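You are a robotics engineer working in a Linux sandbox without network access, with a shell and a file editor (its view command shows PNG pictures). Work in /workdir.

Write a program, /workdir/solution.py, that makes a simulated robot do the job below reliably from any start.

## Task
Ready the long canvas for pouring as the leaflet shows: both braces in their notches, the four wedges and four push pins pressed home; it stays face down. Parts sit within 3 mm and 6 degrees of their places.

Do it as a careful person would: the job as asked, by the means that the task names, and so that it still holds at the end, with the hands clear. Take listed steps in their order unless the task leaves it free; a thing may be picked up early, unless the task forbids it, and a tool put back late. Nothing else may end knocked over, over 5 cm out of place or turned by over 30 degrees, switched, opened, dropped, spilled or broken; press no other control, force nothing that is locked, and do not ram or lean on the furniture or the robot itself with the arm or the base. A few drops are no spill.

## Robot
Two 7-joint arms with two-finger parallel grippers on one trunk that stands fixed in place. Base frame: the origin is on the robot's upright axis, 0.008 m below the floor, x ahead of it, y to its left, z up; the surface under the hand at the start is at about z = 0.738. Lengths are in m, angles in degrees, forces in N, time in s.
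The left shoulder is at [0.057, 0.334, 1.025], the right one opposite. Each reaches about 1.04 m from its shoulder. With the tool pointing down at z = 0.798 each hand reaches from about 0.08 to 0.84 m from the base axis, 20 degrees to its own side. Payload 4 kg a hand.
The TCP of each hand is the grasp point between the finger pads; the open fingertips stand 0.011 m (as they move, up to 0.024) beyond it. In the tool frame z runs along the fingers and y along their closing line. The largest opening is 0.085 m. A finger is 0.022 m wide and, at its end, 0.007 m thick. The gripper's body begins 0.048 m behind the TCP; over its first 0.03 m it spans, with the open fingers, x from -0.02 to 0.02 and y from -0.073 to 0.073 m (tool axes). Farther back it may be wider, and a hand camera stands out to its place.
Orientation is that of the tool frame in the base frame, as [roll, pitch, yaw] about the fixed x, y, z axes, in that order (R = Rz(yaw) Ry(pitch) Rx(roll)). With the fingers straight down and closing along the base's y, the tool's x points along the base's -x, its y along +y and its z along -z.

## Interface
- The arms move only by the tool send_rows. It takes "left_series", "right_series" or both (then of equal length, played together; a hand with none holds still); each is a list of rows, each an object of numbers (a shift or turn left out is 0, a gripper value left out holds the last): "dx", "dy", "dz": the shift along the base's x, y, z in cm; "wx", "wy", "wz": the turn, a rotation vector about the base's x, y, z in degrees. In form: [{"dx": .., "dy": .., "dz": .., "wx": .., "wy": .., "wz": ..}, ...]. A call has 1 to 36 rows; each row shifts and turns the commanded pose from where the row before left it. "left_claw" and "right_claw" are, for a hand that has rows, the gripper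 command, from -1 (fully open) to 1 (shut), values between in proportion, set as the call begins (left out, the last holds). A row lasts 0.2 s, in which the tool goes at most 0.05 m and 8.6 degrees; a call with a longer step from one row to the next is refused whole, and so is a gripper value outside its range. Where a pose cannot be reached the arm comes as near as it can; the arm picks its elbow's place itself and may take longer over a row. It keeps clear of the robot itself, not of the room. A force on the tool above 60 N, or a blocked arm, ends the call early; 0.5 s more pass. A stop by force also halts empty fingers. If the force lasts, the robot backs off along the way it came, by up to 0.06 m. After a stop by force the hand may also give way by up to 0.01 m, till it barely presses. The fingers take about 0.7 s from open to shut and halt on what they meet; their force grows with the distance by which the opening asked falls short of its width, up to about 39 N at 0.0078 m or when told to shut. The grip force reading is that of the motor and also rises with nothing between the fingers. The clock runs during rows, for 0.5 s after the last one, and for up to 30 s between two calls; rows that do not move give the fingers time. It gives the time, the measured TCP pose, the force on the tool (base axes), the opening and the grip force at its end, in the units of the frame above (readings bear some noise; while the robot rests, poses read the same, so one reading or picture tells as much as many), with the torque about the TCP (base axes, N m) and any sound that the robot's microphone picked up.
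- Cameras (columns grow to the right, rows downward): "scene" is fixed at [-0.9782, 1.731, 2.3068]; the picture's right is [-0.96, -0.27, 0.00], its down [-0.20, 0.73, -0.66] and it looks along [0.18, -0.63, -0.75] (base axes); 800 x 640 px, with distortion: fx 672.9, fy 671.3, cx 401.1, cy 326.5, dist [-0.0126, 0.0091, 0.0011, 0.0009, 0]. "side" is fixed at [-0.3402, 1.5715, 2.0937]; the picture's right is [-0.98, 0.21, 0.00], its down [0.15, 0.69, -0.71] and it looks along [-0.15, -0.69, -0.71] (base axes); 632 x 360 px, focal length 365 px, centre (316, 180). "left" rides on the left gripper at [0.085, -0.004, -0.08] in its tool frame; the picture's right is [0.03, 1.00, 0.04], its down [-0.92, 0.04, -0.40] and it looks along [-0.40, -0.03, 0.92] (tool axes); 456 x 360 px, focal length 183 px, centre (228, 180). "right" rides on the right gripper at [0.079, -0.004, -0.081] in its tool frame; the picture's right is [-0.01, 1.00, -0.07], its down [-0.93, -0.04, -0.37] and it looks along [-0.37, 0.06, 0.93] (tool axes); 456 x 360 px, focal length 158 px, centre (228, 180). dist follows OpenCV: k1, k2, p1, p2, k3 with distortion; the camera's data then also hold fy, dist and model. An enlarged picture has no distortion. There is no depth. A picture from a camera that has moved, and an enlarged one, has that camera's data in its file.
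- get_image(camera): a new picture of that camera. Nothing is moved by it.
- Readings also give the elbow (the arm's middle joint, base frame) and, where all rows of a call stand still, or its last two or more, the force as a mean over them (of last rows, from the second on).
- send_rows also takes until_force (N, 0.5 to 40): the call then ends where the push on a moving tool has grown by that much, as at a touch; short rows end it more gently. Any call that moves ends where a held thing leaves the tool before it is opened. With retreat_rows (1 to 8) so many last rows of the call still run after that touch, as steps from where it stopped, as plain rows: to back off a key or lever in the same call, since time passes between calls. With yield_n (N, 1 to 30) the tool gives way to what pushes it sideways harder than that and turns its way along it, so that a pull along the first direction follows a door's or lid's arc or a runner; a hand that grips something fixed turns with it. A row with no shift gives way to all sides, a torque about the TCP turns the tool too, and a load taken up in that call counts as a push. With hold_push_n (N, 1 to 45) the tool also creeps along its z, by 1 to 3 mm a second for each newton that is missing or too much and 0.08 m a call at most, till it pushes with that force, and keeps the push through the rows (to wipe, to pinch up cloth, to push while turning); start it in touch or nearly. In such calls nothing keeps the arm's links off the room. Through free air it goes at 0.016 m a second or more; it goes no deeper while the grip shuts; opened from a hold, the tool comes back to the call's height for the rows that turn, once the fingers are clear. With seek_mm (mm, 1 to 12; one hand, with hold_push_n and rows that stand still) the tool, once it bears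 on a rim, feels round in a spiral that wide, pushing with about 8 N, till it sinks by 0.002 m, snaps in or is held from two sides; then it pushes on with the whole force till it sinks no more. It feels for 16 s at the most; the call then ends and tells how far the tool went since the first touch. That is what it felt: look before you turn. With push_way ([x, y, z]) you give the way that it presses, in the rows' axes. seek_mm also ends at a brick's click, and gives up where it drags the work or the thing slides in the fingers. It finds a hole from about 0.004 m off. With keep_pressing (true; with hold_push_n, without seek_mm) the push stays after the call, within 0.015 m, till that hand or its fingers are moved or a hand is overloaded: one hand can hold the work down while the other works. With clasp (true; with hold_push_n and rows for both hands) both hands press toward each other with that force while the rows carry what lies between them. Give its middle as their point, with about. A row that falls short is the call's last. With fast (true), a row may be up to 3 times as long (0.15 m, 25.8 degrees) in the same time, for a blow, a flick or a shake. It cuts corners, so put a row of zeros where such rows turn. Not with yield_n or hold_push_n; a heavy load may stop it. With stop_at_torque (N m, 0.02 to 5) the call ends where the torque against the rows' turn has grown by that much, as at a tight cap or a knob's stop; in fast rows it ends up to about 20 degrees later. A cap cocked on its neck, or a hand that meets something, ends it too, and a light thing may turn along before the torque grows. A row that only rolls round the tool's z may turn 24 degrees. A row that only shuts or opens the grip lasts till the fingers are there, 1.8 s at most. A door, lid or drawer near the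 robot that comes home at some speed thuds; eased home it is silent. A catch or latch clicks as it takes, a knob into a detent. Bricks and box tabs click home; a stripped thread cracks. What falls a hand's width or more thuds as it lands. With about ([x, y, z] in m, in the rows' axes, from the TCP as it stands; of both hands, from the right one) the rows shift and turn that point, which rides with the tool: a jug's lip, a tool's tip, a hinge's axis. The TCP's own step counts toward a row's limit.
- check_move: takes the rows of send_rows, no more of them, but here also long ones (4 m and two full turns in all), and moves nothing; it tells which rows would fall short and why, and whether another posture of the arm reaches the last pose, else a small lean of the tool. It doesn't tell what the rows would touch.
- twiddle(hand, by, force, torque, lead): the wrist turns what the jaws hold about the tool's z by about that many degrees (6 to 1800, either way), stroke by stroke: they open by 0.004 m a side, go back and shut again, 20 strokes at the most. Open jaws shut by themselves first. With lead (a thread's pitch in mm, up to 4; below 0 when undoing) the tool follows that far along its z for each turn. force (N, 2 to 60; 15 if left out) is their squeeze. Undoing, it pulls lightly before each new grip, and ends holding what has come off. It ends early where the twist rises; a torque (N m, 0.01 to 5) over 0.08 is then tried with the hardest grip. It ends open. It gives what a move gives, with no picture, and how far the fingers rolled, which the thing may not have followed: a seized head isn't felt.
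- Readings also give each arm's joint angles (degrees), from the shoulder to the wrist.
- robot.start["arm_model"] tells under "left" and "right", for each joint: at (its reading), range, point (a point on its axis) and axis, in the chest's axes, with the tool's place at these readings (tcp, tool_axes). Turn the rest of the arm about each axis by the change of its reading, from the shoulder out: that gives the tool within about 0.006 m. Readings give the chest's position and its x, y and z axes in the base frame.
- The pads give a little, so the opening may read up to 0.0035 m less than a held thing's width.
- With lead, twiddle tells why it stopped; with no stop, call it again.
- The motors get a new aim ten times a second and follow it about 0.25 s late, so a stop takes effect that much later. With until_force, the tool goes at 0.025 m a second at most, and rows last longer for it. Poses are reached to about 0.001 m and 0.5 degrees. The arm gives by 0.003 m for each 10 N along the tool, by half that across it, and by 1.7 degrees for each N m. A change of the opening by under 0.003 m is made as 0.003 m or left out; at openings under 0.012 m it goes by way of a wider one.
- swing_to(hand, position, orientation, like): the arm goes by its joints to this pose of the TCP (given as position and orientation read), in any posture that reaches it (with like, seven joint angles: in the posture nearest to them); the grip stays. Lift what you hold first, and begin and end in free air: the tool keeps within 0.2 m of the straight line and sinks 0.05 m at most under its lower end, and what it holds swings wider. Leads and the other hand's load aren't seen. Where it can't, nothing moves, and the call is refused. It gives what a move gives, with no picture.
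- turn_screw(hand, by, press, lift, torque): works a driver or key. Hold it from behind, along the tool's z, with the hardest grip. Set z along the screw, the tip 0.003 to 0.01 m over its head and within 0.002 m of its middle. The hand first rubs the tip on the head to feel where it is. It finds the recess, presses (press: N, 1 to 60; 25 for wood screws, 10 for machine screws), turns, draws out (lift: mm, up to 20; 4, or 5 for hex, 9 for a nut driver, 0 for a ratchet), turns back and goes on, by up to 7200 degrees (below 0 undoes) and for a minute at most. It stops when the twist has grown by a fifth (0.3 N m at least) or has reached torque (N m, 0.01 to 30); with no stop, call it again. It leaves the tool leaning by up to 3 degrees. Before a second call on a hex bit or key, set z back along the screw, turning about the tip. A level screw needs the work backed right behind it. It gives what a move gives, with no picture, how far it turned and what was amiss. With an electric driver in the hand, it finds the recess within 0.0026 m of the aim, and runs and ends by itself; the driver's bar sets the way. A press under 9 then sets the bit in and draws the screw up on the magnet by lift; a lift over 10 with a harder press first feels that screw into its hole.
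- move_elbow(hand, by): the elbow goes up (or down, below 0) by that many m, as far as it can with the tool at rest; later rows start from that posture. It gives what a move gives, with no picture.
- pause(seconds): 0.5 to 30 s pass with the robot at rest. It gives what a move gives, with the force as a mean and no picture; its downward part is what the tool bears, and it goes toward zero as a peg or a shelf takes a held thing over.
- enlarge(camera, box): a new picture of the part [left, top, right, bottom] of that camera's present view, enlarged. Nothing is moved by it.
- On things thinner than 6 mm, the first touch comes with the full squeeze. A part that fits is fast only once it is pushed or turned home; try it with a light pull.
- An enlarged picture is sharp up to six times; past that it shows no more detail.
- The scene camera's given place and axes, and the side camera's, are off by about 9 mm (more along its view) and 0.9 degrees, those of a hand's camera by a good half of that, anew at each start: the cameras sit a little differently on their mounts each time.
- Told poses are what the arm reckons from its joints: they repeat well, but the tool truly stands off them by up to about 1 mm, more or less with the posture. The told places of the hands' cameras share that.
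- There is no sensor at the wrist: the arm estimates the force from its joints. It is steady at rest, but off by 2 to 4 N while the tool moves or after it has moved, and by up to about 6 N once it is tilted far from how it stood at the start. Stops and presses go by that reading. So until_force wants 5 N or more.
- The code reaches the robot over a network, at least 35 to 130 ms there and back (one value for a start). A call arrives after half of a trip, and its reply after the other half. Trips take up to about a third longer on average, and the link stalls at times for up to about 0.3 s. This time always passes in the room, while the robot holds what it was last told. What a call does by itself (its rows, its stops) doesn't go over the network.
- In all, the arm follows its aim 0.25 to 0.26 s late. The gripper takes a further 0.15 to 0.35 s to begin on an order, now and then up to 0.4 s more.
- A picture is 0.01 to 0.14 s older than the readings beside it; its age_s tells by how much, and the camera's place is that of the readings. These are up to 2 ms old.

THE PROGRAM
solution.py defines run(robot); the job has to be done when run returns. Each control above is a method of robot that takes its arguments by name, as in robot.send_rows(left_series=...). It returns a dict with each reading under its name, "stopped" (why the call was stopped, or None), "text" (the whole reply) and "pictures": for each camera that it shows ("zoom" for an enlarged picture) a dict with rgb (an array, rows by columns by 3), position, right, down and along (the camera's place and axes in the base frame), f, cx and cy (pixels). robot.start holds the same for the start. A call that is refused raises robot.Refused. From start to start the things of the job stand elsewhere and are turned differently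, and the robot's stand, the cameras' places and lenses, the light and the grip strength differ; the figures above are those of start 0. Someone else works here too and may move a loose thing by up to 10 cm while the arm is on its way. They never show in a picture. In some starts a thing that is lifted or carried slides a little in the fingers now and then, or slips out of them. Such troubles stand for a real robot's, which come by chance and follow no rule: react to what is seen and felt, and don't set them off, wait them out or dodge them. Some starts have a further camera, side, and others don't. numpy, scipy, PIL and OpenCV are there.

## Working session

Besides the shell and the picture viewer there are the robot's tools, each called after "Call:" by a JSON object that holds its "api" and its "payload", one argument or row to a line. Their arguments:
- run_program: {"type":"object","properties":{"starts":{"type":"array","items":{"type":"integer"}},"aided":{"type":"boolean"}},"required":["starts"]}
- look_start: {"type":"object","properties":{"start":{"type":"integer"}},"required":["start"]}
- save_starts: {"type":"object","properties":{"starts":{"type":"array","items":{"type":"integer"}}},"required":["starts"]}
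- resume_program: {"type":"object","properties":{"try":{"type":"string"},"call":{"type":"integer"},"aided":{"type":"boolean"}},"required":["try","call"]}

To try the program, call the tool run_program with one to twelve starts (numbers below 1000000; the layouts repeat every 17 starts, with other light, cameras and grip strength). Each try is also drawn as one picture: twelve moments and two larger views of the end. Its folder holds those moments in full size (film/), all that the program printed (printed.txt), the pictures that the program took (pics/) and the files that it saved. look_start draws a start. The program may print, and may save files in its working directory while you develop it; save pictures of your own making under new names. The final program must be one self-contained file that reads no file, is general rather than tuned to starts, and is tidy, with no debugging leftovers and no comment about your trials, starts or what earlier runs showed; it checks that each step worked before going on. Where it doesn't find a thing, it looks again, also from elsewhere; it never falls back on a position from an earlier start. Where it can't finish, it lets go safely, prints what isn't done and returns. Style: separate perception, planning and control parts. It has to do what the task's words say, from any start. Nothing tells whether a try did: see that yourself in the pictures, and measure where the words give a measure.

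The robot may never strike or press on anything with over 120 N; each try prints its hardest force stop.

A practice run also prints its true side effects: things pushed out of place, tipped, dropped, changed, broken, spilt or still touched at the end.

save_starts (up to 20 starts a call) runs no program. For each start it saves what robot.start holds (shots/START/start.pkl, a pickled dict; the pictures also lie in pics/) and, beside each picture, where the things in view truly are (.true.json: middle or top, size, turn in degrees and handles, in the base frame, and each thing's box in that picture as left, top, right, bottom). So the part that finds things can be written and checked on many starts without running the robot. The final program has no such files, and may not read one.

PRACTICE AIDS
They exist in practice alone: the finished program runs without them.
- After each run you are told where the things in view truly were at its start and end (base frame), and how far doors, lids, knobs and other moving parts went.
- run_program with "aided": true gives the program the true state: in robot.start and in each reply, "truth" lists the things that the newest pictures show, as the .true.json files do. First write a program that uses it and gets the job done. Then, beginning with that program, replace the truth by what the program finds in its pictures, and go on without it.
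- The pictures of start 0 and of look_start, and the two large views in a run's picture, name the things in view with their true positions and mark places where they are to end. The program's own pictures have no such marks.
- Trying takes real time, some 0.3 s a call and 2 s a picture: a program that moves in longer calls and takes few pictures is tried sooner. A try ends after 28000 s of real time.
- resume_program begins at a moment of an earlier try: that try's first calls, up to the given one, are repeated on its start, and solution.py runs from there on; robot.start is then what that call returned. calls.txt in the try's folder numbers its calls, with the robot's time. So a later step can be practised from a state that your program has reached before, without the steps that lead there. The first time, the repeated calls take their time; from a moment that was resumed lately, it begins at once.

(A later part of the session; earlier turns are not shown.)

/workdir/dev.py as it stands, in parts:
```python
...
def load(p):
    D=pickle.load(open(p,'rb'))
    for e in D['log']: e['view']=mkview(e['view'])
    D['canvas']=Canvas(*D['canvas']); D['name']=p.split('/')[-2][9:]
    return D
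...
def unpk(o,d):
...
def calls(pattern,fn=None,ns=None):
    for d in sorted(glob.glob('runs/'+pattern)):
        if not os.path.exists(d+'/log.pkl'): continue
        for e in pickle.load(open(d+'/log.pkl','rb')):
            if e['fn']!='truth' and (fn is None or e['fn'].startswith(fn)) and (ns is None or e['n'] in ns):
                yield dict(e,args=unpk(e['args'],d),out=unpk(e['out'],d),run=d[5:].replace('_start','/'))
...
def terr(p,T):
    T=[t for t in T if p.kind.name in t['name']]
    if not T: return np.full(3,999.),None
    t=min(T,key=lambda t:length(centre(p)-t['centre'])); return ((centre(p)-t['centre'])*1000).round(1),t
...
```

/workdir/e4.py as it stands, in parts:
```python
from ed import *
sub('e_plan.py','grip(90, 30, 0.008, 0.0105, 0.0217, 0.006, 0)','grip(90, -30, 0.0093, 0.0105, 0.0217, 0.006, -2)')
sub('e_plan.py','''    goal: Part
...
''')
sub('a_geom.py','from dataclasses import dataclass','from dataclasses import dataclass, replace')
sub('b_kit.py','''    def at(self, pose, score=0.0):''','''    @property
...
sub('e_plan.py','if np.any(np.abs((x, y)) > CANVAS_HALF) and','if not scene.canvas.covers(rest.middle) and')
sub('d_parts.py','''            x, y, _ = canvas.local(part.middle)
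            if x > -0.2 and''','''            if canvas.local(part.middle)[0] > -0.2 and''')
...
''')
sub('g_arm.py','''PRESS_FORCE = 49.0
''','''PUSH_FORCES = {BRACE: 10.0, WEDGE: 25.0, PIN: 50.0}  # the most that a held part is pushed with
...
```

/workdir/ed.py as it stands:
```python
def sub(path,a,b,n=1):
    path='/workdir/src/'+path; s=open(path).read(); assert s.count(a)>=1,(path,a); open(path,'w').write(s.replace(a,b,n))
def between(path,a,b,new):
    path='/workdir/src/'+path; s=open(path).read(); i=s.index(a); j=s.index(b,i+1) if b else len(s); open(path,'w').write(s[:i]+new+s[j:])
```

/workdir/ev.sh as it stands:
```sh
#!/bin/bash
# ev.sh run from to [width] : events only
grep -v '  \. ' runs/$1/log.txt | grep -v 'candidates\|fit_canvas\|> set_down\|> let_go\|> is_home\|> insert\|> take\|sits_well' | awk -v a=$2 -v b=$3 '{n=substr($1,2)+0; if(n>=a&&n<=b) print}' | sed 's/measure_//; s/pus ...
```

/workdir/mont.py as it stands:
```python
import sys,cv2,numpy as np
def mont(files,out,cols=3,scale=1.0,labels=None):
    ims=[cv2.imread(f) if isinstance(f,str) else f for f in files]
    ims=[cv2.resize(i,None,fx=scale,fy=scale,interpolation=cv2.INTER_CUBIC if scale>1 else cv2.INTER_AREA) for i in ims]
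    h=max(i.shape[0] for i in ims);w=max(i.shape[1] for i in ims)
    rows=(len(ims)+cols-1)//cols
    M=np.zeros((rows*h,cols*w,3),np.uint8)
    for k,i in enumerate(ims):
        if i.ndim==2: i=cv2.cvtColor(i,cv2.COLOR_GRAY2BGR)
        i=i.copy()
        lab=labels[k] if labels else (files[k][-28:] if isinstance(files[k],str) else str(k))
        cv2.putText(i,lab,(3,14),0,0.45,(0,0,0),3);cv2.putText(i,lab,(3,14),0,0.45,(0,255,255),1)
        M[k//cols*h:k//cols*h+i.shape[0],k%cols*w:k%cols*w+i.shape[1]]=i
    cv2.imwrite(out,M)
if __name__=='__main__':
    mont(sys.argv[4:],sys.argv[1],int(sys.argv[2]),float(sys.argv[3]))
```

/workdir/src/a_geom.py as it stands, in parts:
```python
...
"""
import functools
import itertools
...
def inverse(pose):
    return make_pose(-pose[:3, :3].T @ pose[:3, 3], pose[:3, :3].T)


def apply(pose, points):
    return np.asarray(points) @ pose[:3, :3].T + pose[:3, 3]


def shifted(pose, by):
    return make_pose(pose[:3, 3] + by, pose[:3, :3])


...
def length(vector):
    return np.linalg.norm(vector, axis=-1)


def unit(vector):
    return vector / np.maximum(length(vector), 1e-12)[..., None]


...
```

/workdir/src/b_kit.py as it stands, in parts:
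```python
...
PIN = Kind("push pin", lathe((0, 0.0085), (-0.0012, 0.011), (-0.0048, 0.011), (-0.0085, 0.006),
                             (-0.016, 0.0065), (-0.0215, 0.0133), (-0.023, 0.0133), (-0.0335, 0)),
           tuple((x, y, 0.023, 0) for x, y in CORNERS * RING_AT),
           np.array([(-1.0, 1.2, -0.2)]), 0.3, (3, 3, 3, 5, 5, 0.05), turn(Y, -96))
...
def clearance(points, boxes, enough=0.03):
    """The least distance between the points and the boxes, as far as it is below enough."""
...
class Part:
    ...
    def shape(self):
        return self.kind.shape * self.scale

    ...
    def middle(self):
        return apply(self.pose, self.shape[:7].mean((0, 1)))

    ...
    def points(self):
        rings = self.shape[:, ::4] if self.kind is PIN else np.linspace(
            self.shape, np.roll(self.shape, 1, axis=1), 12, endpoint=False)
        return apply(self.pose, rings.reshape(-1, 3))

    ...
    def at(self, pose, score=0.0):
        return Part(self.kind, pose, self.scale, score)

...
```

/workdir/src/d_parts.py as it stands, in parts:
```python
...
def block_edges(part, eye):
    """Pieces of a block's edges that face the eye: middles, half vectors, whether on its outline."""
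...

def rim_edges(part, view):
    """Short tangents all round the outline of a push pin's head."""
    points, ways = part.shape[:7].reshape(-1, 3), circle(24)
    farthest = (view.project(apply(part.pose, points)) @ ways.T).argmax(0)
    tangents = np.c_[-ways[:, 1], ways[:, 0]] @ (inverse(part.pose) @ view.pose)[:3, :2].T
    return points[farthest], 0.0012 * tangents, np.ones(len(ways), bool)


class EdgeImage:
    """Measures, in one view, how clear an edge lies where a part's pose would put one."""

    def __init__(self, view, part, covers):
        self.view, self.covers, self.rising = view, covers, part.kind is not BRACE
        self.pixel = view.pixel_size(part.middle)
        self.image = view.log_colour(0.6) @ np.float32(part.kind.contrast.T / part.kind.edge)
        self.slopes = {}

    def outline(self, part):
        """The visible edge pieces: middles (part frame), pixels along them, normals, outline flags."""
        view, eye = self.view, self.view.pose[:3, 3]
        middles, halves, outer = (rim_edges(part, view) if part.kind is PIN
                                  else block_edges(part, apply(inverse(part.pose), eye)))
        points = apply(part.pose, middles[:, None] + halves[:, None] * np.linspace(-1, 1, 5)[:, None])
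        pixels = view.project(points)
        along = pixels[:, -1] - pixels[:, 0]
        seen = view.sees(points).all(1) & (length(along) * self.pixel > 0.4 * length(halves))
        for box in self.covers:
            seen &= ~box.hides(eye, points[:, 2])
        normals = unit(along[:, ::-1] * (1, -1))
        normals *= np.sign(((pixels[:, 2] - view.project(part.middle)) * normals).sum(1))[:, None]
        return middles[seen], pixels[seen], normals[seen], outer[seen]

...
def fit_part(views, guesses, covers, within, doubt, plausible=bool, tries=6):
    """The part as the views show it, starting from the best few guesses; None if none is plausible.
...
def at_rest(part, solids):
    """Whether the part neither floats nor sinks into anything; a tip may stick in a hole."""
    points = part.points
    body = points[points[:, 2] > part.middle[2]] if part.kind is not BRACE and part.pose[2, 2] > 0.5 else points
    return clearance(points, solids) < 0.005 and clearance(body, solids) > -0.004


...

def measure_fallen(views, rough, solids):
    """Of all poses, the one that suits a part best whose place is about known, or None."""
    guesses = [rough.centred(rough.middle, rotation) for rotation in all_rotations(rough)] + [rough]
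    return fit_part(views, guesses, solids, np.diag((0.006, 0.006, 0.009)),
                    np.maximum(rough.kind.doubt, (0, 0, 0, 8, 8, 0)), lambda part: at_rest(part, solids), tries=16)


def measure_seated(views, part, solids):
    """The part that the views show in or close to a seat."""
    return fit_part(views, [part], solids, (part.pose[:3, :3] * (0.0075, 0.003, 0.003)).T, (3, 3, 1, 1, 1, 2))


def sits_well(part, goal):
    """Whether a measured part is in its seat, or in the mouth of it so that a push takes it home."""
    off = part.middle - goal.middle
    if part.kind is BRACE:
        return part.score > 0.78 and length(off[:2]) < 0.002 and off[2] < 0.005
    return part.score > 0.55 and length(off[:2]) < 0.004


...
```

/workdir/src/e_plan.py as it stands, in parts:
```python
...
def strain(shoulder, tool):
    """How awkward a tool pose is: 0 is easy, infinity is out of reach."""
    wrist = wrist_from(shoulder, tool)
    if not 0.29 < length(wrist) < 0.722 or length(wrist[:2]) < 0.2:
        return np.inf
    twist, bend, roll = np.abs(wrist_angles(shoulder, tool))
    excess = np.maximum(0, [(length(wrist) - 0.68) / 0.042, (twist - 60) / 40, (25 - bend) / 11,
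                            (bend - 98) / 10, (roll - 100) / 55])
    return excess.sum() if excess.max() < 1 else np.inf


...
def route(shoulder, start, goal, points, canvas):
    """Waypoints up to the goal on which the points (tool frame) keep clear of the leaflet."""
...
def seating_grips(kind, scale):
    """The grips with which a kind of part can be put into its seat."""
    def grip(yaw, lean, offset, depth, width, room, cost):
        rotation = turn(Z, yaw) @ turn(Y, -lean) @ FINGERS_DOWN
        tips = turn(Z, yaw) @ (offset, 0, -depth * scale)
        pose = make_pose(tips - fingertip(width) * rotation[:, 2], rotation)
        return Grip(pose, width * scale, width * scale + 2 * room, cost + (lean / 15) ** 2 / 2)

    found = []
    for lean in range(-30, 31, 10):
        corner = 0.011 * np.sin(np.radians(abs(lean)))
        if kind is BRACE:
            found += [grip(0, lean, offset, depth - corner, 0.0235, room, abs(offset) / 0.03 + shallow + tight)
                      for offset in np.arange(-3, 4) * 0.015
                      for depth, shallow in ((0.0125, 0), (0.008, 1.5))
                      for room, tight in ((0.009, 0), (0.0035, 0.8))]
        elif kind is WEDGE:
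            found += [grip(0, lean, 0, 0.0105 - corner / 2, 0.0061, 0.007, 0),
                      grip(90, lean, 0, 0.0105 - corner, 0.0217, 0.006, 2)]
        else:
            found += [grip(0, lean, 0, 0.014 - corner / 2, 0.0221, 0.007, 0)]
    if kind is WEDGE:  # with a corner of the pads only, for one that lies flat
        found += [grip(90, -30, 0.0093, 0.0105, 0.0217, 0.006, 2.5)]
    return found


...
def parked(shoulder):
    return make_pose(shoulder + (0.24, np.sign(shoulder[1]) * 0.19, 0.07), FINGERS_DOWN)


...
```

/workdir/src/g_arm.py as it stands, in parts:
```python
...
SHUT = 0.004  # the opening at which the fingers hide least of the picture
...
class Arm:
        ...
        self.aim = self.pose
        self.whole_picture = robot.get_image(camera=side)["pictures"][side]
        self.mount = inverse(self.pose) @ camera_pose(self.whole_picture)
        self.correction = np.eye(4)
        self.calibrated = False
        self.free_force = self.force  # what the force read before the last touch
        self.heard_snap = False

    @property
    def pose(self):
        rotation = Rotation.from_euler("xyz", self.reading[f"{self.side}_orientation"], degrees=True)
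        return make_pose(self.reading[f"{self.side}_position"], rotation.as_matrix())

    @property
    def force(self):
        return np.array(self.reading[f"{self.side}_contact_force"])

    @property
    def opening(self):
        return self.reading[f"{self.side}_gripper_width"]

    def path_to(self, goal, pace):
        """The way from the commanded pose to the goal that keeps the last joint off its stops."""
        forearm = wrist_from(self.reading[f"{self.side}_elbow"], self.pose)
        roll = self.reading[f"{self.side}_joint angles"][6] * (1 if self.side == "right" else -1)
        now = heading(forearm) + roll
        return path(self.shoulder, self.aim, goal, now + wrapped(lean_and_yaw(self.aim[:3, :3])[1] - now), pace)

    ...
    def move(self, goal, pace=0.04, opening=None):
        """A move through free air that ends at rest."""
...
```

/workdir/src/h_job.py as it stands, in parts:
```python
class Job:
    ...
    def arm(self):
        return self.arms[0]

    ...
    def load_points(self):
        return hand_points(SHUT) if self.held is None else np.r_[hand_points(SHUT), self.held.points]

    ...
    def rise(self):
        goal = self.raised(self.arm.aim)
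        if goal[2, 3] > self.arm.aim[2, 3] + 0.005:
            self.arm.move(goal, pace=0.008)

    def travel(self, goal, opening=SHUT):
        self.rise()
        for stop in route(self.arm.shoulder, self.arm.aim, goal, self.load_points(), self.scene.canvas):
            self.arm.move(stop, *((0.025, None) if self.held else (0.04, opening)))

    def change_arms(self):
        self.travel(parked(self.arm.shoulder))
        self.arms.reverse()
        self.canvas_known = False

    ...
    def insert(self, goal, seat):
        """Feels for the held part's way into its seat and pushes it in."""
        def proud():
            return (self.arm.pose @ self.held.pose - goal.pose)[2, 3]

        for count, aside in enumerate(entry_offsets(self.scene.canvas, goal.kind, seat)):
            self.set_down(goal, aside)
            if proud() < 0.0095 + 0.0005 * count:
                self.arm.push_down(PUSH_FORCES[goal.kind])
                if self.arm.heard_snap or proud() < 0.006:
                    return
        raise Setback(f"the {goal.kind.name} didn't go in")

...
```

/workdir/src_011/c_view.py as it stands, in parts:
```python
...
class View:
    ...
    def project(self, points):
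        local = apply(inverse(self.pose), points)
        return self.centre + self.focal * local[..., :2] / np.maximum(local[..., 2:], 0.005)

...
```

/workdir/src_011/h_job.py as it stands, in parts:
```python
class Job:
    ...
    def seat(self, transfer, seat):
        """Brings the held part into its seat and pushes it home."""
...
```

```bash
cd /workdir && ./ev.sh 013_start7 246 440 125 | grep -v 'push_down\|seated'; echo; ./ev.sh 013_start15 298 480 125| grep -v 'push_down\|seated'
```

```text
[246] !! Setback: DEV DROP wedge
[272] loose <wedge [0.4541 0.0633 0.7612] yaw 162.3 tilt 90.0 s 0.78 err [ 1.1 0.3 -0.8] tyaw -17.0 ttilt 90>
[272] fallen <wedge [0.4541 0.0633 0.7613] yaw 162.4 tilt 89.5 s 0.79 err [ 1.1 0.3 -0.7] tyaw -17.0 ttilt 90>
[272] plan (-0.0832 0.0667 0.0146 90) <right cost 0.4 grip [0. 0. 0.0134] lean 0 w 0.0060/0.0200>)
[274] again <wedge [0.52 0.0707 0.7629] yaw 84.8 tilt 1.3 s 0.80 err [ 2. 1.7 -0.1] tyaw 86.0 ttilt 0>
[280] held <wedge [ 0.4512 -0.2041 0.8239] yaw 85.5 tilt 0.3 s 0.57 err [ 1.2 1.9 -1.1] tyaw 86.0 ttilt 2>
[293] < is_home True
[301] plan (-0.0832 -0.0667 0.0146 90) <right cost 6.9 grip [ 0. 0.0224 -0.0091] lean 89 w 0.0213/0.0353>)
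[301] > lay_out
[303] again <wedge [0.4547 0.0631 0.76 ] yaw 162.4 tilt 89.4 s 0.82 err [ 1.7 0.1 -2. ] tyaw -17.0 ttilt 90>
[310] held <wedge [ 0.5089 -0.0043 0.8131] yaw -139.7 tilt 91.2 s 0.60 err [ 0.9 -0.3 -2.9] tyaw 40.0 ttilt 91>
[332] loose <wedge [ 0.5083 -0.0047 0.7452] yaw -141.0 tilt 90.5 s 0.74 err [ 1.3 0.3 -1.8] tyaw 39.0 ttilt 90>
[336] fallen <wedge [ 0.5082 -0.0049 0.7463] yaw -141.5 tilt 89.8 s 0.68 err [ 1.2 0.1 -0.7] tyaw 39.0 ttilt 90>
[336] plan (-0.0832 -0.0667 0.0146 90) <right cost 6.1 grip [0. 0.0212 0.0104] lean 30 w 0.0212/0.0332>)
[338] again <wedge [ 0.5097 -0.0069 0.7466] yaw -140.8 tilt 89.8 s 0.62 err [ 2.7 -1.9 -0.4] tyaw 39.0 ttilt 90>
[348] !! Setback: DEV DROP wedge
[354] loose <wedge [ 0.4849 -0.0281 0.746 ] yaw 24.3 tilt 89.3 s 0.76 err [ 0.9 -0.1 -1. ] tyaw -156.0 ttilt 90>
[358] fallen <wedge [ 0.4852 -0.0282 0.7457] yaw 24.3 tilt 90.5 s 0.76 err [ 1.2 -0.2 -1.3] tyaw -156.0 ttilt 90>
[358] plan (-0.0832 -0.0667 0.0146 90) <right cost 6.7 grip [ 0. 0.0224 -0.0195] lean 90 w 0.0213/0.0353>)
[358] > lay_out
[360] again <wedge [ 0.4854 -0.0279 0.7447] yaw 24.2 tilt 90.4 s 0.83 err [ 1.4 0.1 -2.3] tyaw -156.0 ttilt 90>
[369] held <wedge [ 0.5086 -0.0038 0.8129] yaw -139.4 tilt 91.3 s 0.58 err [ 0.6 -0.8 0.9] tyaw 41.0 ttilt 91>
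[370] !! Setback: the right arm stopped in row 8 (right hand): the held thing left the tool; the commanded pose is now the me
[377] loose <wedge [ 0.5096 -0.0037 0.7465] yaw -139.4 tilt 90.1 s 0.65 err [ 1.6 -0.7 -0.5] tyaw 41.0 ttilt 90>
[381] fallen <wedge [ 0.5095 -0.0038 0.7461] yaw -139.3 tilt 89.5 s 0.71 err [ 1.5 -0.8 -0.9] tyaw 41.0 ttilt 90>
[381] plan (-0.0832 -0.0667 0.0146 90) <right cost 6.2 grip [0. 0.0212 0.0104] lean 30 w 0.0212/0.0332>)
[383] again <wedge [ 0.5112 -0.005 0.7466] yaw -139.0 tilt 89.6 s 0.66 err [ 3.2 -2. -0.4] tyaw 41.0 ttilt 90>
[390] held <wedge [ 0.4403 -0.3332 0.8234] yaw -94.6 tilt 0.1 s 0.53 err [ 0.3 -1.2 0.4] tyaw 86.0 ttilt 0>
[409] > press
[417] < press True
[417] < is_home True
[426] plan (0.0780 0.1775 0.0230 0) <right cost 0.0 grip [0. 0. 0.0102] lean 0 w 0.0216/0.0356>)
[428] again <pin [ 0.517 -0.6155 0.7614] yaw -4.3 tilt 0.7 s 0.89 err [-1. 0.5 -3.6] tyaw -94.0 ttilt 0>
[434] held <pin [ 0.6158 -0.1081 0.825 ] yaw 25.3 tilt 0.3 s 0.77 err [-0.2 -1.1 -4. ] tyaw -35.0 ttilt 1>

[298] !! Setback: DEV DROP wedge
[304] loose <wedge [0.5151 0.2059 0.7576] yaw 105.4 tilt 0.5 s 0.59 err [-1.9 3.9 -4.4] tyaw 106.0 ttilt 90>
[308] fallen <wedge [0.5161 0.2018 0.7622] yaw 175.5 tilt 89.9 s 0.78 err [-0.9 -0.2 0.2] tyaw 106.0 ttilt 90>
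[308] plan (-0.0832 -0.0667 0.0146 90) <left cost 0.4 grip [0. 0. 0.0132] lean 0 w 0.0061/0.0201>)
[312] loose <wedge [0.5776 0.3065 0.7711] yaw 105.6 tilt 0.2 s 0.77 err [-0.4 -0.5 0.1] tyaw -74.0 ttilt 0>
[312] plan (-0.0832 -0.0667 0.0146 90) <left cost 0.4 grip [0. 0. 0.0132] lean 0 w 0.0061/0.0201>)
[314] again <wedge [0.5778 0.3071 0.7712] yaw 105.9 tilt 0.2 s 0.78 err [-0.2 0.1 0.2] tyaw -74.0 ttilt 0>
[322] !! Setback: DEV DROP wedge
[328] loose <wedge [0.7173 0.1023 0.7381] yaw 13.7 tilt 92.1 s 0.35 err [ 60.3 65.3 -42.9] tyaw 104.0 ttilt 0>
[328] fallen <wedge [0.7177 0.1002 0.7332] yaw 13.5 tilt 58.5 s 0.37 err [ 60.7 63.2 -47.8] tyaw 104.0 ttilt 0>
[332] loose <wedge [0.7091 0.1359 0.7388] yaw -165.2 tilt 91.7 s 0.33 err [ 52.1 98.9 -42.2] tyaw 104.0 ttilt 0>
[336] loose <wedge [0.5673 0.0895 0.7569] yaw 104.0 tilt 89.7 s 0.77 err [-0.7 -0.5 -0.1] tyaw -76.0 ttilt 90>
[336] fallen <wedge [0.5673 0.0896 0.7571] yaw 104.2 tilt 88.3 s 0.78 err [-0.7 -0.4 0.1] tyaw -76.0 ttilt 90>
[336] plan (-0.0832 0.0667 0.0146 90) <left cost 8.2 grip [-0.0052 0.0216 -0.0149] lean 90 w 0.0298/0.0438>)
[336] > lay_out
[338] again <wedge [0.5673 0.0898 0.7574] yaw 103.9 tilt 88.5 s 0.84 err [-0.7 -0.2 0.4] tyaw -76.0 ttilt 90>
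[349] held <wedge [0.5825 0.2308 0.8249] yaw 164.4 tilt 90.9 s 0.62 err [-0.5 -0.2 -0.1] tyaw -16.0 ttilt 93>
[353] !! Setback: the wedge slipped out of the fingers
[368] loose <wedge [0.5844 0.232 0.7542] yaw 162.9 tilt 90.2 s 0.72 err [-0.6 -0. 0.2] tyaw -17.0 ttilt 90>
[372] fallen <wedge [0.5844 0.2319 0.7546] yaw 162.6 tilt 89.5 s 0.78 err [-0.6 -0.1 0.6] tyaw -17.0 ttilt 90>
[372] plan (-0.0832 -0.0667 0.0146 90) <left cost 6.6 grip [0. 0.0212 0.0102] lean 30 w 0.0216/0.0336>)
[374] again <wedge [0.585 0.2323 0.7546] yaw 162.7 tilt 89.6 s 0.78 err [-0. 0.3 0.6] tyaw -17.0 ttilt 90>
[381] held <wedge [ 0.5292 -0.1325 0.838 ] yaw 104.2 tilt 0.1 s 0.74 err [-0.8 -0.5 -0. ] tyaw -76.0 ttilt 1>
[394] < is_home True
[402] plan (-0.0832 0.0667 0.0146 90) <left cost 9.0 grip [-0.015 0.0051 -0.0149] lean 90 w 0.0298/0.0438>)
[402] > lay_out
[404] again <wedge [0.5166 0.2019 0.7624] yaw 13.9 tilt 90.0 s 0.86 err [-0.4 -0.1 0.4] tyaw 106.0 ttilt 90>
[412] held <wedge [ 0.5236 -0.3479 0.8324] yaw -91.0 tilt 90.7 s 0.64 err [-0.4 0.1 0.4] tyaw -91.0 ttilt 90>
[434] loose <wedge [ 0.5251 -0.344 0.7543] yaw -91.9 tilt 90.8 s 0.79 err [0.1 0. 0.3] tyaw -92.0 ttilt 90>
[434] fallen <wedge [ 0.5251 -0.344 0.7543] yaw -91.6 tilt 90.3 s 0.79 err [0.1 0. 0.3] tyaw -92.0 ttilt 90>
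[434] plan (-0.0832 0.0667 0.0146 90) <right cost 10.7 grip [ 0.0066 0.0209 -0.0149] lean 90 w 0.0298/0.0438>)
[434] > change_arms
[443] plan (-0.0832 0.0667 0.0146 90) <right cost 10.6 grip [ 0.0066 0.0209 -0.0149] lean 90 w 0.0298/0.0438>)
[447] loose <wedge [ 0.5246 -0.3437 0.7555] yaw -91.9 tilt 90.8 s 0.81 err [-0.4 0.3 1.5] tyaw -92.0 ttilt 90>
[451] fallen <wedge [ 0.5246 -0.3438 0.755 ] yaw -92.2 tilt 88.6 s 0.73 err [-0.4 0.2 1. ] tyaw -92.0 ttilt 90>
[451] plan (-0.0832 0.0667 0.0146 90) <left cost 7.3 grip [0. 0.0212 0.0102] lean 30 w 0.0216/0.0336>)
[451] > change_arms
[460] plan (-0.0832 0.0667 0.0146 90) <left cost 5.8 grip [0. 0.0212 0.0102] lean 30 w 0.0216/0.0336>)
[464] loose <wedge [ 0.525 -0.3439 0.7542] yaw -91.8 tilt 90.8 s 0.79 err [-0. 0.1 0.2] tyaw -92.0 ttilt 90>
[464] fallen <wedge [ 0.525 -0.3439 0.7542] yaw -91.8 tilt 90.2 s 0.79 err [-0. 0.1 0.2] tyaw -92.0 ttilt 90>
[464] plan (-0.0832 0.0667 0.0146 90) <left cost 8.4 grip [0. 0.0212 0.0102] lean 30 w 0.0216/0.0336>)
[466] again <wedge [ 0.5248 -0.3439 0.7538] yaw -92.0 tilt 90.2 s 0.77 err [-0.2 0.1 -0.2] tyaw -92.0 ttilt 90>
[475] held <wedge [ 0.4961 -0.0043 0.8368] yaw 104.6 tilt 0.0 s 0.74 err [-0.9 -0.3 -0.2] tyaw 101.0 ttilt 1>
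```

View /workdir/start0/pics/000_scene.png

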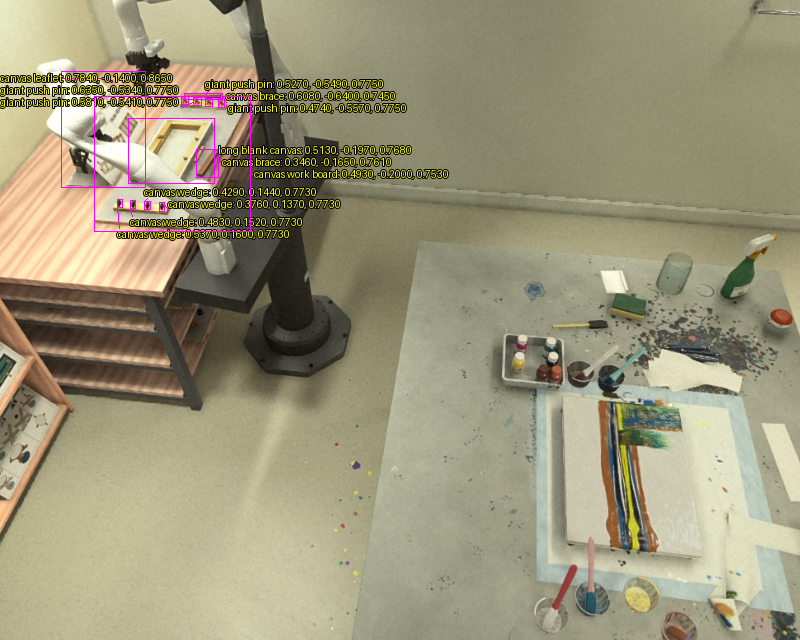

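```bash
cd /workdir && python3 - <<'EOF'
from ed import *
sub('e_plan.py','''    if not 0.29 < length(wrist) < 0.722 or length(wrist[:2]) < 0.2:
''','''    at_trunk = wrist[0] < 0.15 and wrist[1] * shoulder[1] < 0
    if at_trunk or not 0.29 < length(wrist) < 0.722 or length(wrist[:2]) < 0.2:
''')
sub('g_arm.py','''    def path_to(self''','''    @property
    def wound_up(self):
        """Whether the shoulder has flipped over, which takes its joints toward their stops."""
        return np.abs(self.reading[f"{self.side}_joint angles"])[[0, 2, 4]].max() > 125

    def unwind(self):
        self.reading = self.robot.swing_to(
            hand=self.side, position=self.reading[f"{self.side}_position"],
            orientation=self.reading[f"{self.side}_orientation"], like=[0, 20, 0, 90, 0, 70, 0])
        self.aim = self.pose

    def path_to(self''')
between('h_job.py','    def travel','    def change_arms','''    def follow_route(self, goal, opening):
        for stop in route(self.arm.shoulder, self.arm.aim, goal, self.load_points(), self.scene.canvas):
            self.arm.move(stop, *((0.025, None) if self.held else (0.04, opening)))

    def travel(self, goal, opening=SHUT):
        self.rise()
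        if self.arm.wound_up and not self.held:
            with contextlib.suppress(*self.troubles):
                self.follow_route(parked(self.arm.shoulder), SHUT)
                self.arm.unwind()
        self.follow_route(goal, opening)

''')
sub('a_geom.py','import functools','import contextlib\nimport functools')
sub('h_job.py','proud() < 0.006:','proud() < 0.35 * -(seat[2] + goal.shape[-1, 0, 2]):')
sub('d_parts.py','length(off[:2]) < 0.002 and','length(off[:2]) < 0.0026 and')
between('d_parts.py','''    return fit_part(views, guesses, solids, np.diag''','def measure_seated','''    part = fit_part(views, guesses, solids, np.diag((0.006, 0.006, 0.009)),
                    np.maximum(rough.kind.doubt, (0, 0, 0, 8, 8, 0)), lambda part: at_rest(part, solids), tries=16)
    if part is None or part.upright:
        return part
    gap = clearance(np.r_[part.middle[:2], part.points[:, 2].min()][None], solids)
    return part.at(shifted(part.pose, -gap * Z), part.score) if abs(gap) < 0.003 else part


''')
EOF
python3 t5.py | grep -c NONE;  timeout 500 python3 t7.py | sed 's/([^)]*)//g'
```

```text
2
0 R7>R6.3 R7>R6.3 R9>L8.3 R10>L9.5 | R4>R4.0 R4>R3.9 R5>R4.1 R5>R4.1 | 5s
1 R7>R6.2 R7>R6.2 R7>R6.8 R10>L8.9 | R5>R4.4 R5>R4.5 R5>R4.6 R5>R4.4 | 6s
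2 R7>R6.6 R7>R6.7 NONE NONE | NONE NONE NONE NONE | 5s
3 R7>R5.8 R7>R5.8 R7>R6.4 R9>L8.2 | R5>R4.2 R5>R4.3 R5>R4.4 R5>R4.3 | 5s
4 R6>R5.7 R6>R5.8 R9>L9.0 NONE | R5>R4.4 R5>R4.3 R5>R4.5 R5>R4.5 | 5s
5 R7>R5.9 R7>R6.0 R7>R6.4 R9>L8.4 | R5>R4.4 R5>R4.5 R5>R4.6 R5>R4.5 | 6s
6 R7>R6.0 R7>R6.1 R8>R7.3 R10>L9.4 | R4>R4.0 R4>R4.1 R5>R4.2 R5>R4.1 | 5s
7 R7>R6.2 R7>R6.2 R9>L8.3 NONE | R5>R4.7 R5>R4.7 R5>R4.8 R5>R4.8 | 5s
8 R7>R6.1 R7>R6.1 R9>L8.0 NONE | R5>R4.6 R5>R4.6 R5>R4.8 R5>R4.7 | 5s
9 R6>R5.7 R6>R5.7 R7>R6.6 R9>L8.3 | R5>R4.5 R5>R4.6 R5>R4.7 R5>R4.6 | 5s
10 R8>R7.2 R8>R7.0 R9>L8.3 NONE | R4>R3.8 R4>R3.8 R4>R3.9 R4>R3.9 | 5s
11 R7>R6.2 R7>R6.5 R9>L7.9 NONE | R5>R4.3 R5>R4.3 R5>R4.5 R5>R4.4 | 5s
12 R7>R6.1 R7>R6.1 R9>L8.1 R10>L9.1 | R8>L7.3 R7>L6.3 R8>L6.5 NONE | 5s
13 R7>R6.3 R7>R6.3 R10>L9.4 NONE | NONE R6>L5.9 R6>L6.2 NONE | 5s
14 R7>R6.2 R7>R6.2 R9>L8.4 NONE | R4>R4.0 R4>R4.0 R5>R4.1 R5>R4.1 | 5s
15 R8>L7.2 R8>L7.1 R8>L7.5 R8>L7.7 | R4>R4.0 R4>R4.1 R5>R4.2 R4>R4.1 | 6s
16 R7>R6.8 R7>R6.8 R9>L8.4 NONE | NONE NONE NONE NONE | 5s
```

```bash
cd /workdir && cat > t10.py <<'EOF'
# scores of logged fits, true vs false
from dev import *
import collections
S=collections.defaultdict(list)
for d in sorted(glob.glob('runs/'+sys.argv[1])):
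  for e in pickle.load(open(d+'/log.pkl','rb')):
    if not e['fn'].startswith('measure_') or not e['out']: continue
    p=unpk(e['out'],d); err,t=terr(p,e['truth']); S[e['fn'][8:],p.kind.name,bool(length(err)<12)].append((round(p.score,2),round(length(err[:2]),1),err[2],d[5:].replace('_start','/'),e['n']))
for k in sorted(S):
    v=sorted(S[k]); A=np.array([x[:3] for x in v])
    print(*k,len(v),*([x[:1]+x[3:] for x in v[:3]] if k[2] else [x[:1]+x[3:] for x in v[-3:]]),*(('xy',np.percentile(A[:,1],[50,90,100]).round(1),'z',np.percentile(A[:,2],[0,50,100]).round(1)) if k[2] else ()))
EOF
python3 t10.py '01[23]_*' | tr -d "',"
```

```text
again brace True 24 (0.82 013/14 160) (0.85 013/11 101) (0.85 013/13 119) xy [0.8 1.8 3.1] z [-2.2 -0.2  2.6]
again push pin True 55 (0.71 013/13 590) (0.73 013/13 561) (0.73 012/13 436) xy [1.4 3.7 4.6] z [-6.  -2.1  1.2]
again wedge True 41 (0.62 013/7 338) (0.66 013/7 383) (0.74 012/16 295) xy [1.1 2.6 3.8] z [-2.3 -0.4  0.9]
fallen brace False 1 (0.55 012/16 149)
fallen push pin True 37 (0.54 013/7 539) (0.54 013/7 511) (0.55 013/7 587) xy [1.1 1.7 1.7] z [-2.3 -0.1  0.7]
fallen wedge False 1 (0.37 013/15 328)
fallen wedge True 16 (0.67 013/13 272) (0.68 013/7 336) (0.71 013/13 401) xy [1.  1.4 1.7] z [-1.3 -0.7  1. ]
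held brace True 15 (0.64 013/11 107) (0.75 013/11 193) (0.77 012/16 165) xy [0.7 1.6 1.9] z [-3.6 -0.1  2.2]
held push pin False 7 (0.02 012/13 518) (0.02 012/13 513) (0.09 012/13 539)
held push pin True 48 (0.51 012/16 630) (0.53 012/16 702) (0.53 012/16 1017) xy [1.1 1.7 2.6] z [-4.   0.1  1.4]
held wedge True 32 (0.21 013/13 410) (0.39 013/13 336) (0.41 013/15 188) xy [0.9 1.4 2.2] z [-2.9 -0.2  0.9]
loose brace False 2 (0.0 012/16 153) (0.52 012/16 145)
loose brace True 24 (0.85 013/7 66) (0.88 013/11 185) (0.88 013/11 67) xy [0.8 1.4 2.2] z [-2.3 -0.1  2.2]
loose push pin True 66 (0.53 013/7 583) (0.55 013/7 507) (0.55 013/7 535) xy [0.9 1.8 2.2] z [-2.8  0.2  1.9]
loose wedge False 7 (0.33 013/15 332) (0.33 012/13 226) (0.35 013/15 328)
loose wedge True 51 (0.59 013/15 304) (0.65 013/7 377) (0.71 013/13 397) xy [0.9 1.7 4.3] z [-4.4 -0.1  1.5]
seated brace True 15 (0.88 013/11 248) (0.88 013/11 218) (0.88 012/13 179) xy [1.  1.7 1.9] z [-2.3  0.7  3.4]
seated push pin True 18 (0.74 013/13 492) (0.76 013/13 525) (0.77 013/7 487) xy [0.7 1.7 1.9] z [-1.8  0.5  2. ]
seated wedge True 24 (0.63 012/16 252) (0.67 012/16 285) (0.69 013/13 205) xy [1.  1.8 2.7] z [-2.9 -0.4  1.5]
```

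```bash
cd /workdir && cat > t11.py <<'EOF'
# re-run logged fits; print score and error stats: pattern fn kind
from dev import *
from multiprocessing import Pool
import collections
pat,fn,kind=sys.argv[1:4]
def one(d):
    rows=[]
    for e in calls(d[5:],fn):
        g=e['args'][1]
        if kind not in g.kind.name or ('012_start16' in d and e['n']>560) or (e['fn']=='measure_fallen' and fn!='measure_fallen'): continue
        t0=time.time(); p=globals()[e['fn']](*e['args']); err,t=terr(p or g,e['truth'])
        rows.append(((e['fn'][8:],g.kind.name[-5:],bool(length(err)<12),bool(t and t['tilt']<30)),(round(p.score,2) if p else 0,round(length(err[:2]),1),err[2],time.time()-t0,e['run'],e['n'])))
    return rows
S=collections.defaultdict(list)
for k,v in sum(Pool(2).map(one,sorted(glob.glob('runs/'+pat))),[]): S[k].append(v)
for k in sorted(S):
    v=sorted(S[k]); A=np.array([x[:4] for x in v])
    print(' '.join(map(str,(*k,len(v),*([x[:1]+x[4:] for x in v[:2]] if k[2] else [x[:1]+x[4:] for x in v[-2:]]),*(('xy',np.percentile(A[:,1],[50,90,100]).round(1),'z',np.percentile(A[:,2],[0,50,100]).round(1)) if k[2] else ()),'%.1fs'%A[:,3].mean()))).replace("'",'').replace(',',''))
EOF
python3 t11.py '01[23]_*' measure_ pin; python3 - <<'EOF'
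from ed import *
between('d_parts.py','def rim_edges','class EdgeImage','''def rim_edges(part, view):
    """The same for a push pin's head: short pieces, evenly spaced along its outline."""
    points, count = part.shape[:7].reshape(-1, 3), part.shape.shape[1]
    flat = view.project(apply(part.pose, points))
    flat = np.float32(5 + 190 * (flat - flat.min(0)) / np.ptp(flat, axis=0).max())
    inside, sides = np.zeros((200, 200), np.uint8), []
    for first in range(0, len(points) - count, count):
        hull = first + cv2.convexHull(flat[first:first + 2 * count], returnPoints=False)[:, 0]
        cv2.fillConvexPoly(inside, flat[hull].round().astype(np.int32), 1)
        sides.append((hull, np.roll(hull, -1)))
    starts, ends = np.hstack(sides)
    along = flat[ends] - flat[starts]
    column, row = ((flat[starts] + flat[ends]) / 2 + 2 * unit(along[:, ::-1] * (1, -1))).round().astype(int).T
    run = np.cumsum(length(along) * (inside[row, column] == 0))
    places = np.interp((np.arange(28) + 0.5) / 28 * run[-1], np.r_[0, run], np.arange(len(run) + 1))
    starts, ends = points[starts[places.astype(int)]], points[ends[places.astype(int)]]
    normals = unit(along[places.astype(int), ::-1] * (1, -1))
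    return starts + (places % 1)[:, None] * (ends - starts), 0.001 * unit(ends - starts), normals


''')
between('d_parts.py','''        middles, halves, outer = (rim_edges''','''        points = apply''','''        if part.kind is PIN:
            middles, halves, outward = rim_edges(part, view)
            outer = np.ones(len(middles), bool)
        else:
            middles, halves, outer = block_edges(part, apply(inverse(part.pose), eye))
            outward = view.project(apply(part.pose, middles)) - view.project(part.middle)
''')
sub('d_parts.py','((pixels[:, 2] - view.project(part.middle)) * normals)','(outward * normals)')
sub('d_parts.py','''"""The same for a push pin's head: short pieces, evenly spaced along its outline."""''','''"""Evenly spaced pieces of the outline of a push pin's head: middles, half vectors, ways out."""''')
sub('e_plan.py','''    for lean in range(-30, 31, 10):
        corner''','''    for lean in range(-40 if kind is PIN else -30, 31, 10):
        corner''')
EOF
echo; python3 t11.py '01[23]_*' measure_ pin
```

```text
again h pin True False 14 (0.71 013/13 590) (0.73 013/13 561) xy [2.2 4.  4.6] z [-6.  -3.6  0.7] 0.0s
again h pin True True 22 (0.81 012/16 361) (0.81 012/16 394) xy [1.2 1.9 2.3] z [-4.  -1.   1.2] 0.0s
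held h pin False False 1 (0.09 012/13 539) 0.1s
held h pin False True 6 (0.02 012/13 518) (0.02 012/13 513) 0.1s
held h pin True False 10 (0.56 012/16 503) (0.57 012/16 551) xy [0.6 1.4 1.7] z [-2.1 -0.2  0.9] 0.1s
held h pin True True 20 (0.75 013/13 598) (0.75 013/7 666) xy [1.2 1.8 2.6] z [-4.  -0.4  1.1] 0.1s
loose h pin True False 18 (0.53 013/7 583) (0.55 013/7 507) xy [0.8 1.8 1.8] z [-2.8 -0.9  0.7] 0.6s
loose h pin True True 29 (0.72 013/7 98) (0.73 013/13 88) xy [0.7 1.4 2.2] z [-1.6  0.3  1.9] 0.5s
seated h pin True True 18 (0.74 013/13 492) (0.76 013/13 525) xy [0.7 1.7 1.9] z [-1.8  0.5  2. ] 0.1s

again h pin True False 14 (0.72 013/13 590) (0.73 013/13 561) xy [2.  3.1 3.6] z [-4.6 -1.4  0.8] 0.0s
again h pin True True 22 (0.85 012/13 417) (0.85 013/13 464) xy [1.1 1.8 2.3] z [-4.  -1.   1.4] 0.0s
held h pin False False 1 (0.09 012/13 539) 0.2s
held h pin False True 6 (0.02 012/13 518) (0.02 012/13 513) 0.1s
held h pin True False 10 (0.61 013/13 567) (0.69 013/11 605) xy [0.6 1.4 1.7] z [-2.1 -0.2  0.9] 0.1s
held h pin True True 20 (0.69 013/15 551) (0.7 013/7 666) xy [1.2 1.8 2.6] z [-4.  -0.4  1.1] 0.1s
loose h pin True False 18 (0.72 013/7 583) (0.73 013/7 507) xy [0.7 1.7 1.8] z [-1.6  0.2  1.1] 0.7s
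loose h pin True True 29 (0.78 013/13 88) (0.81 013/7 579) xy [0.7 1.5 2.5] z [-1.6  0.2  1.8] 0.6s
seated h pin True True 18 (0.8 013/13 492) (0.82 013/13 525) xy [0.8 1.7 1.9] z [-2.   0.4  1.9] 0.1s
```

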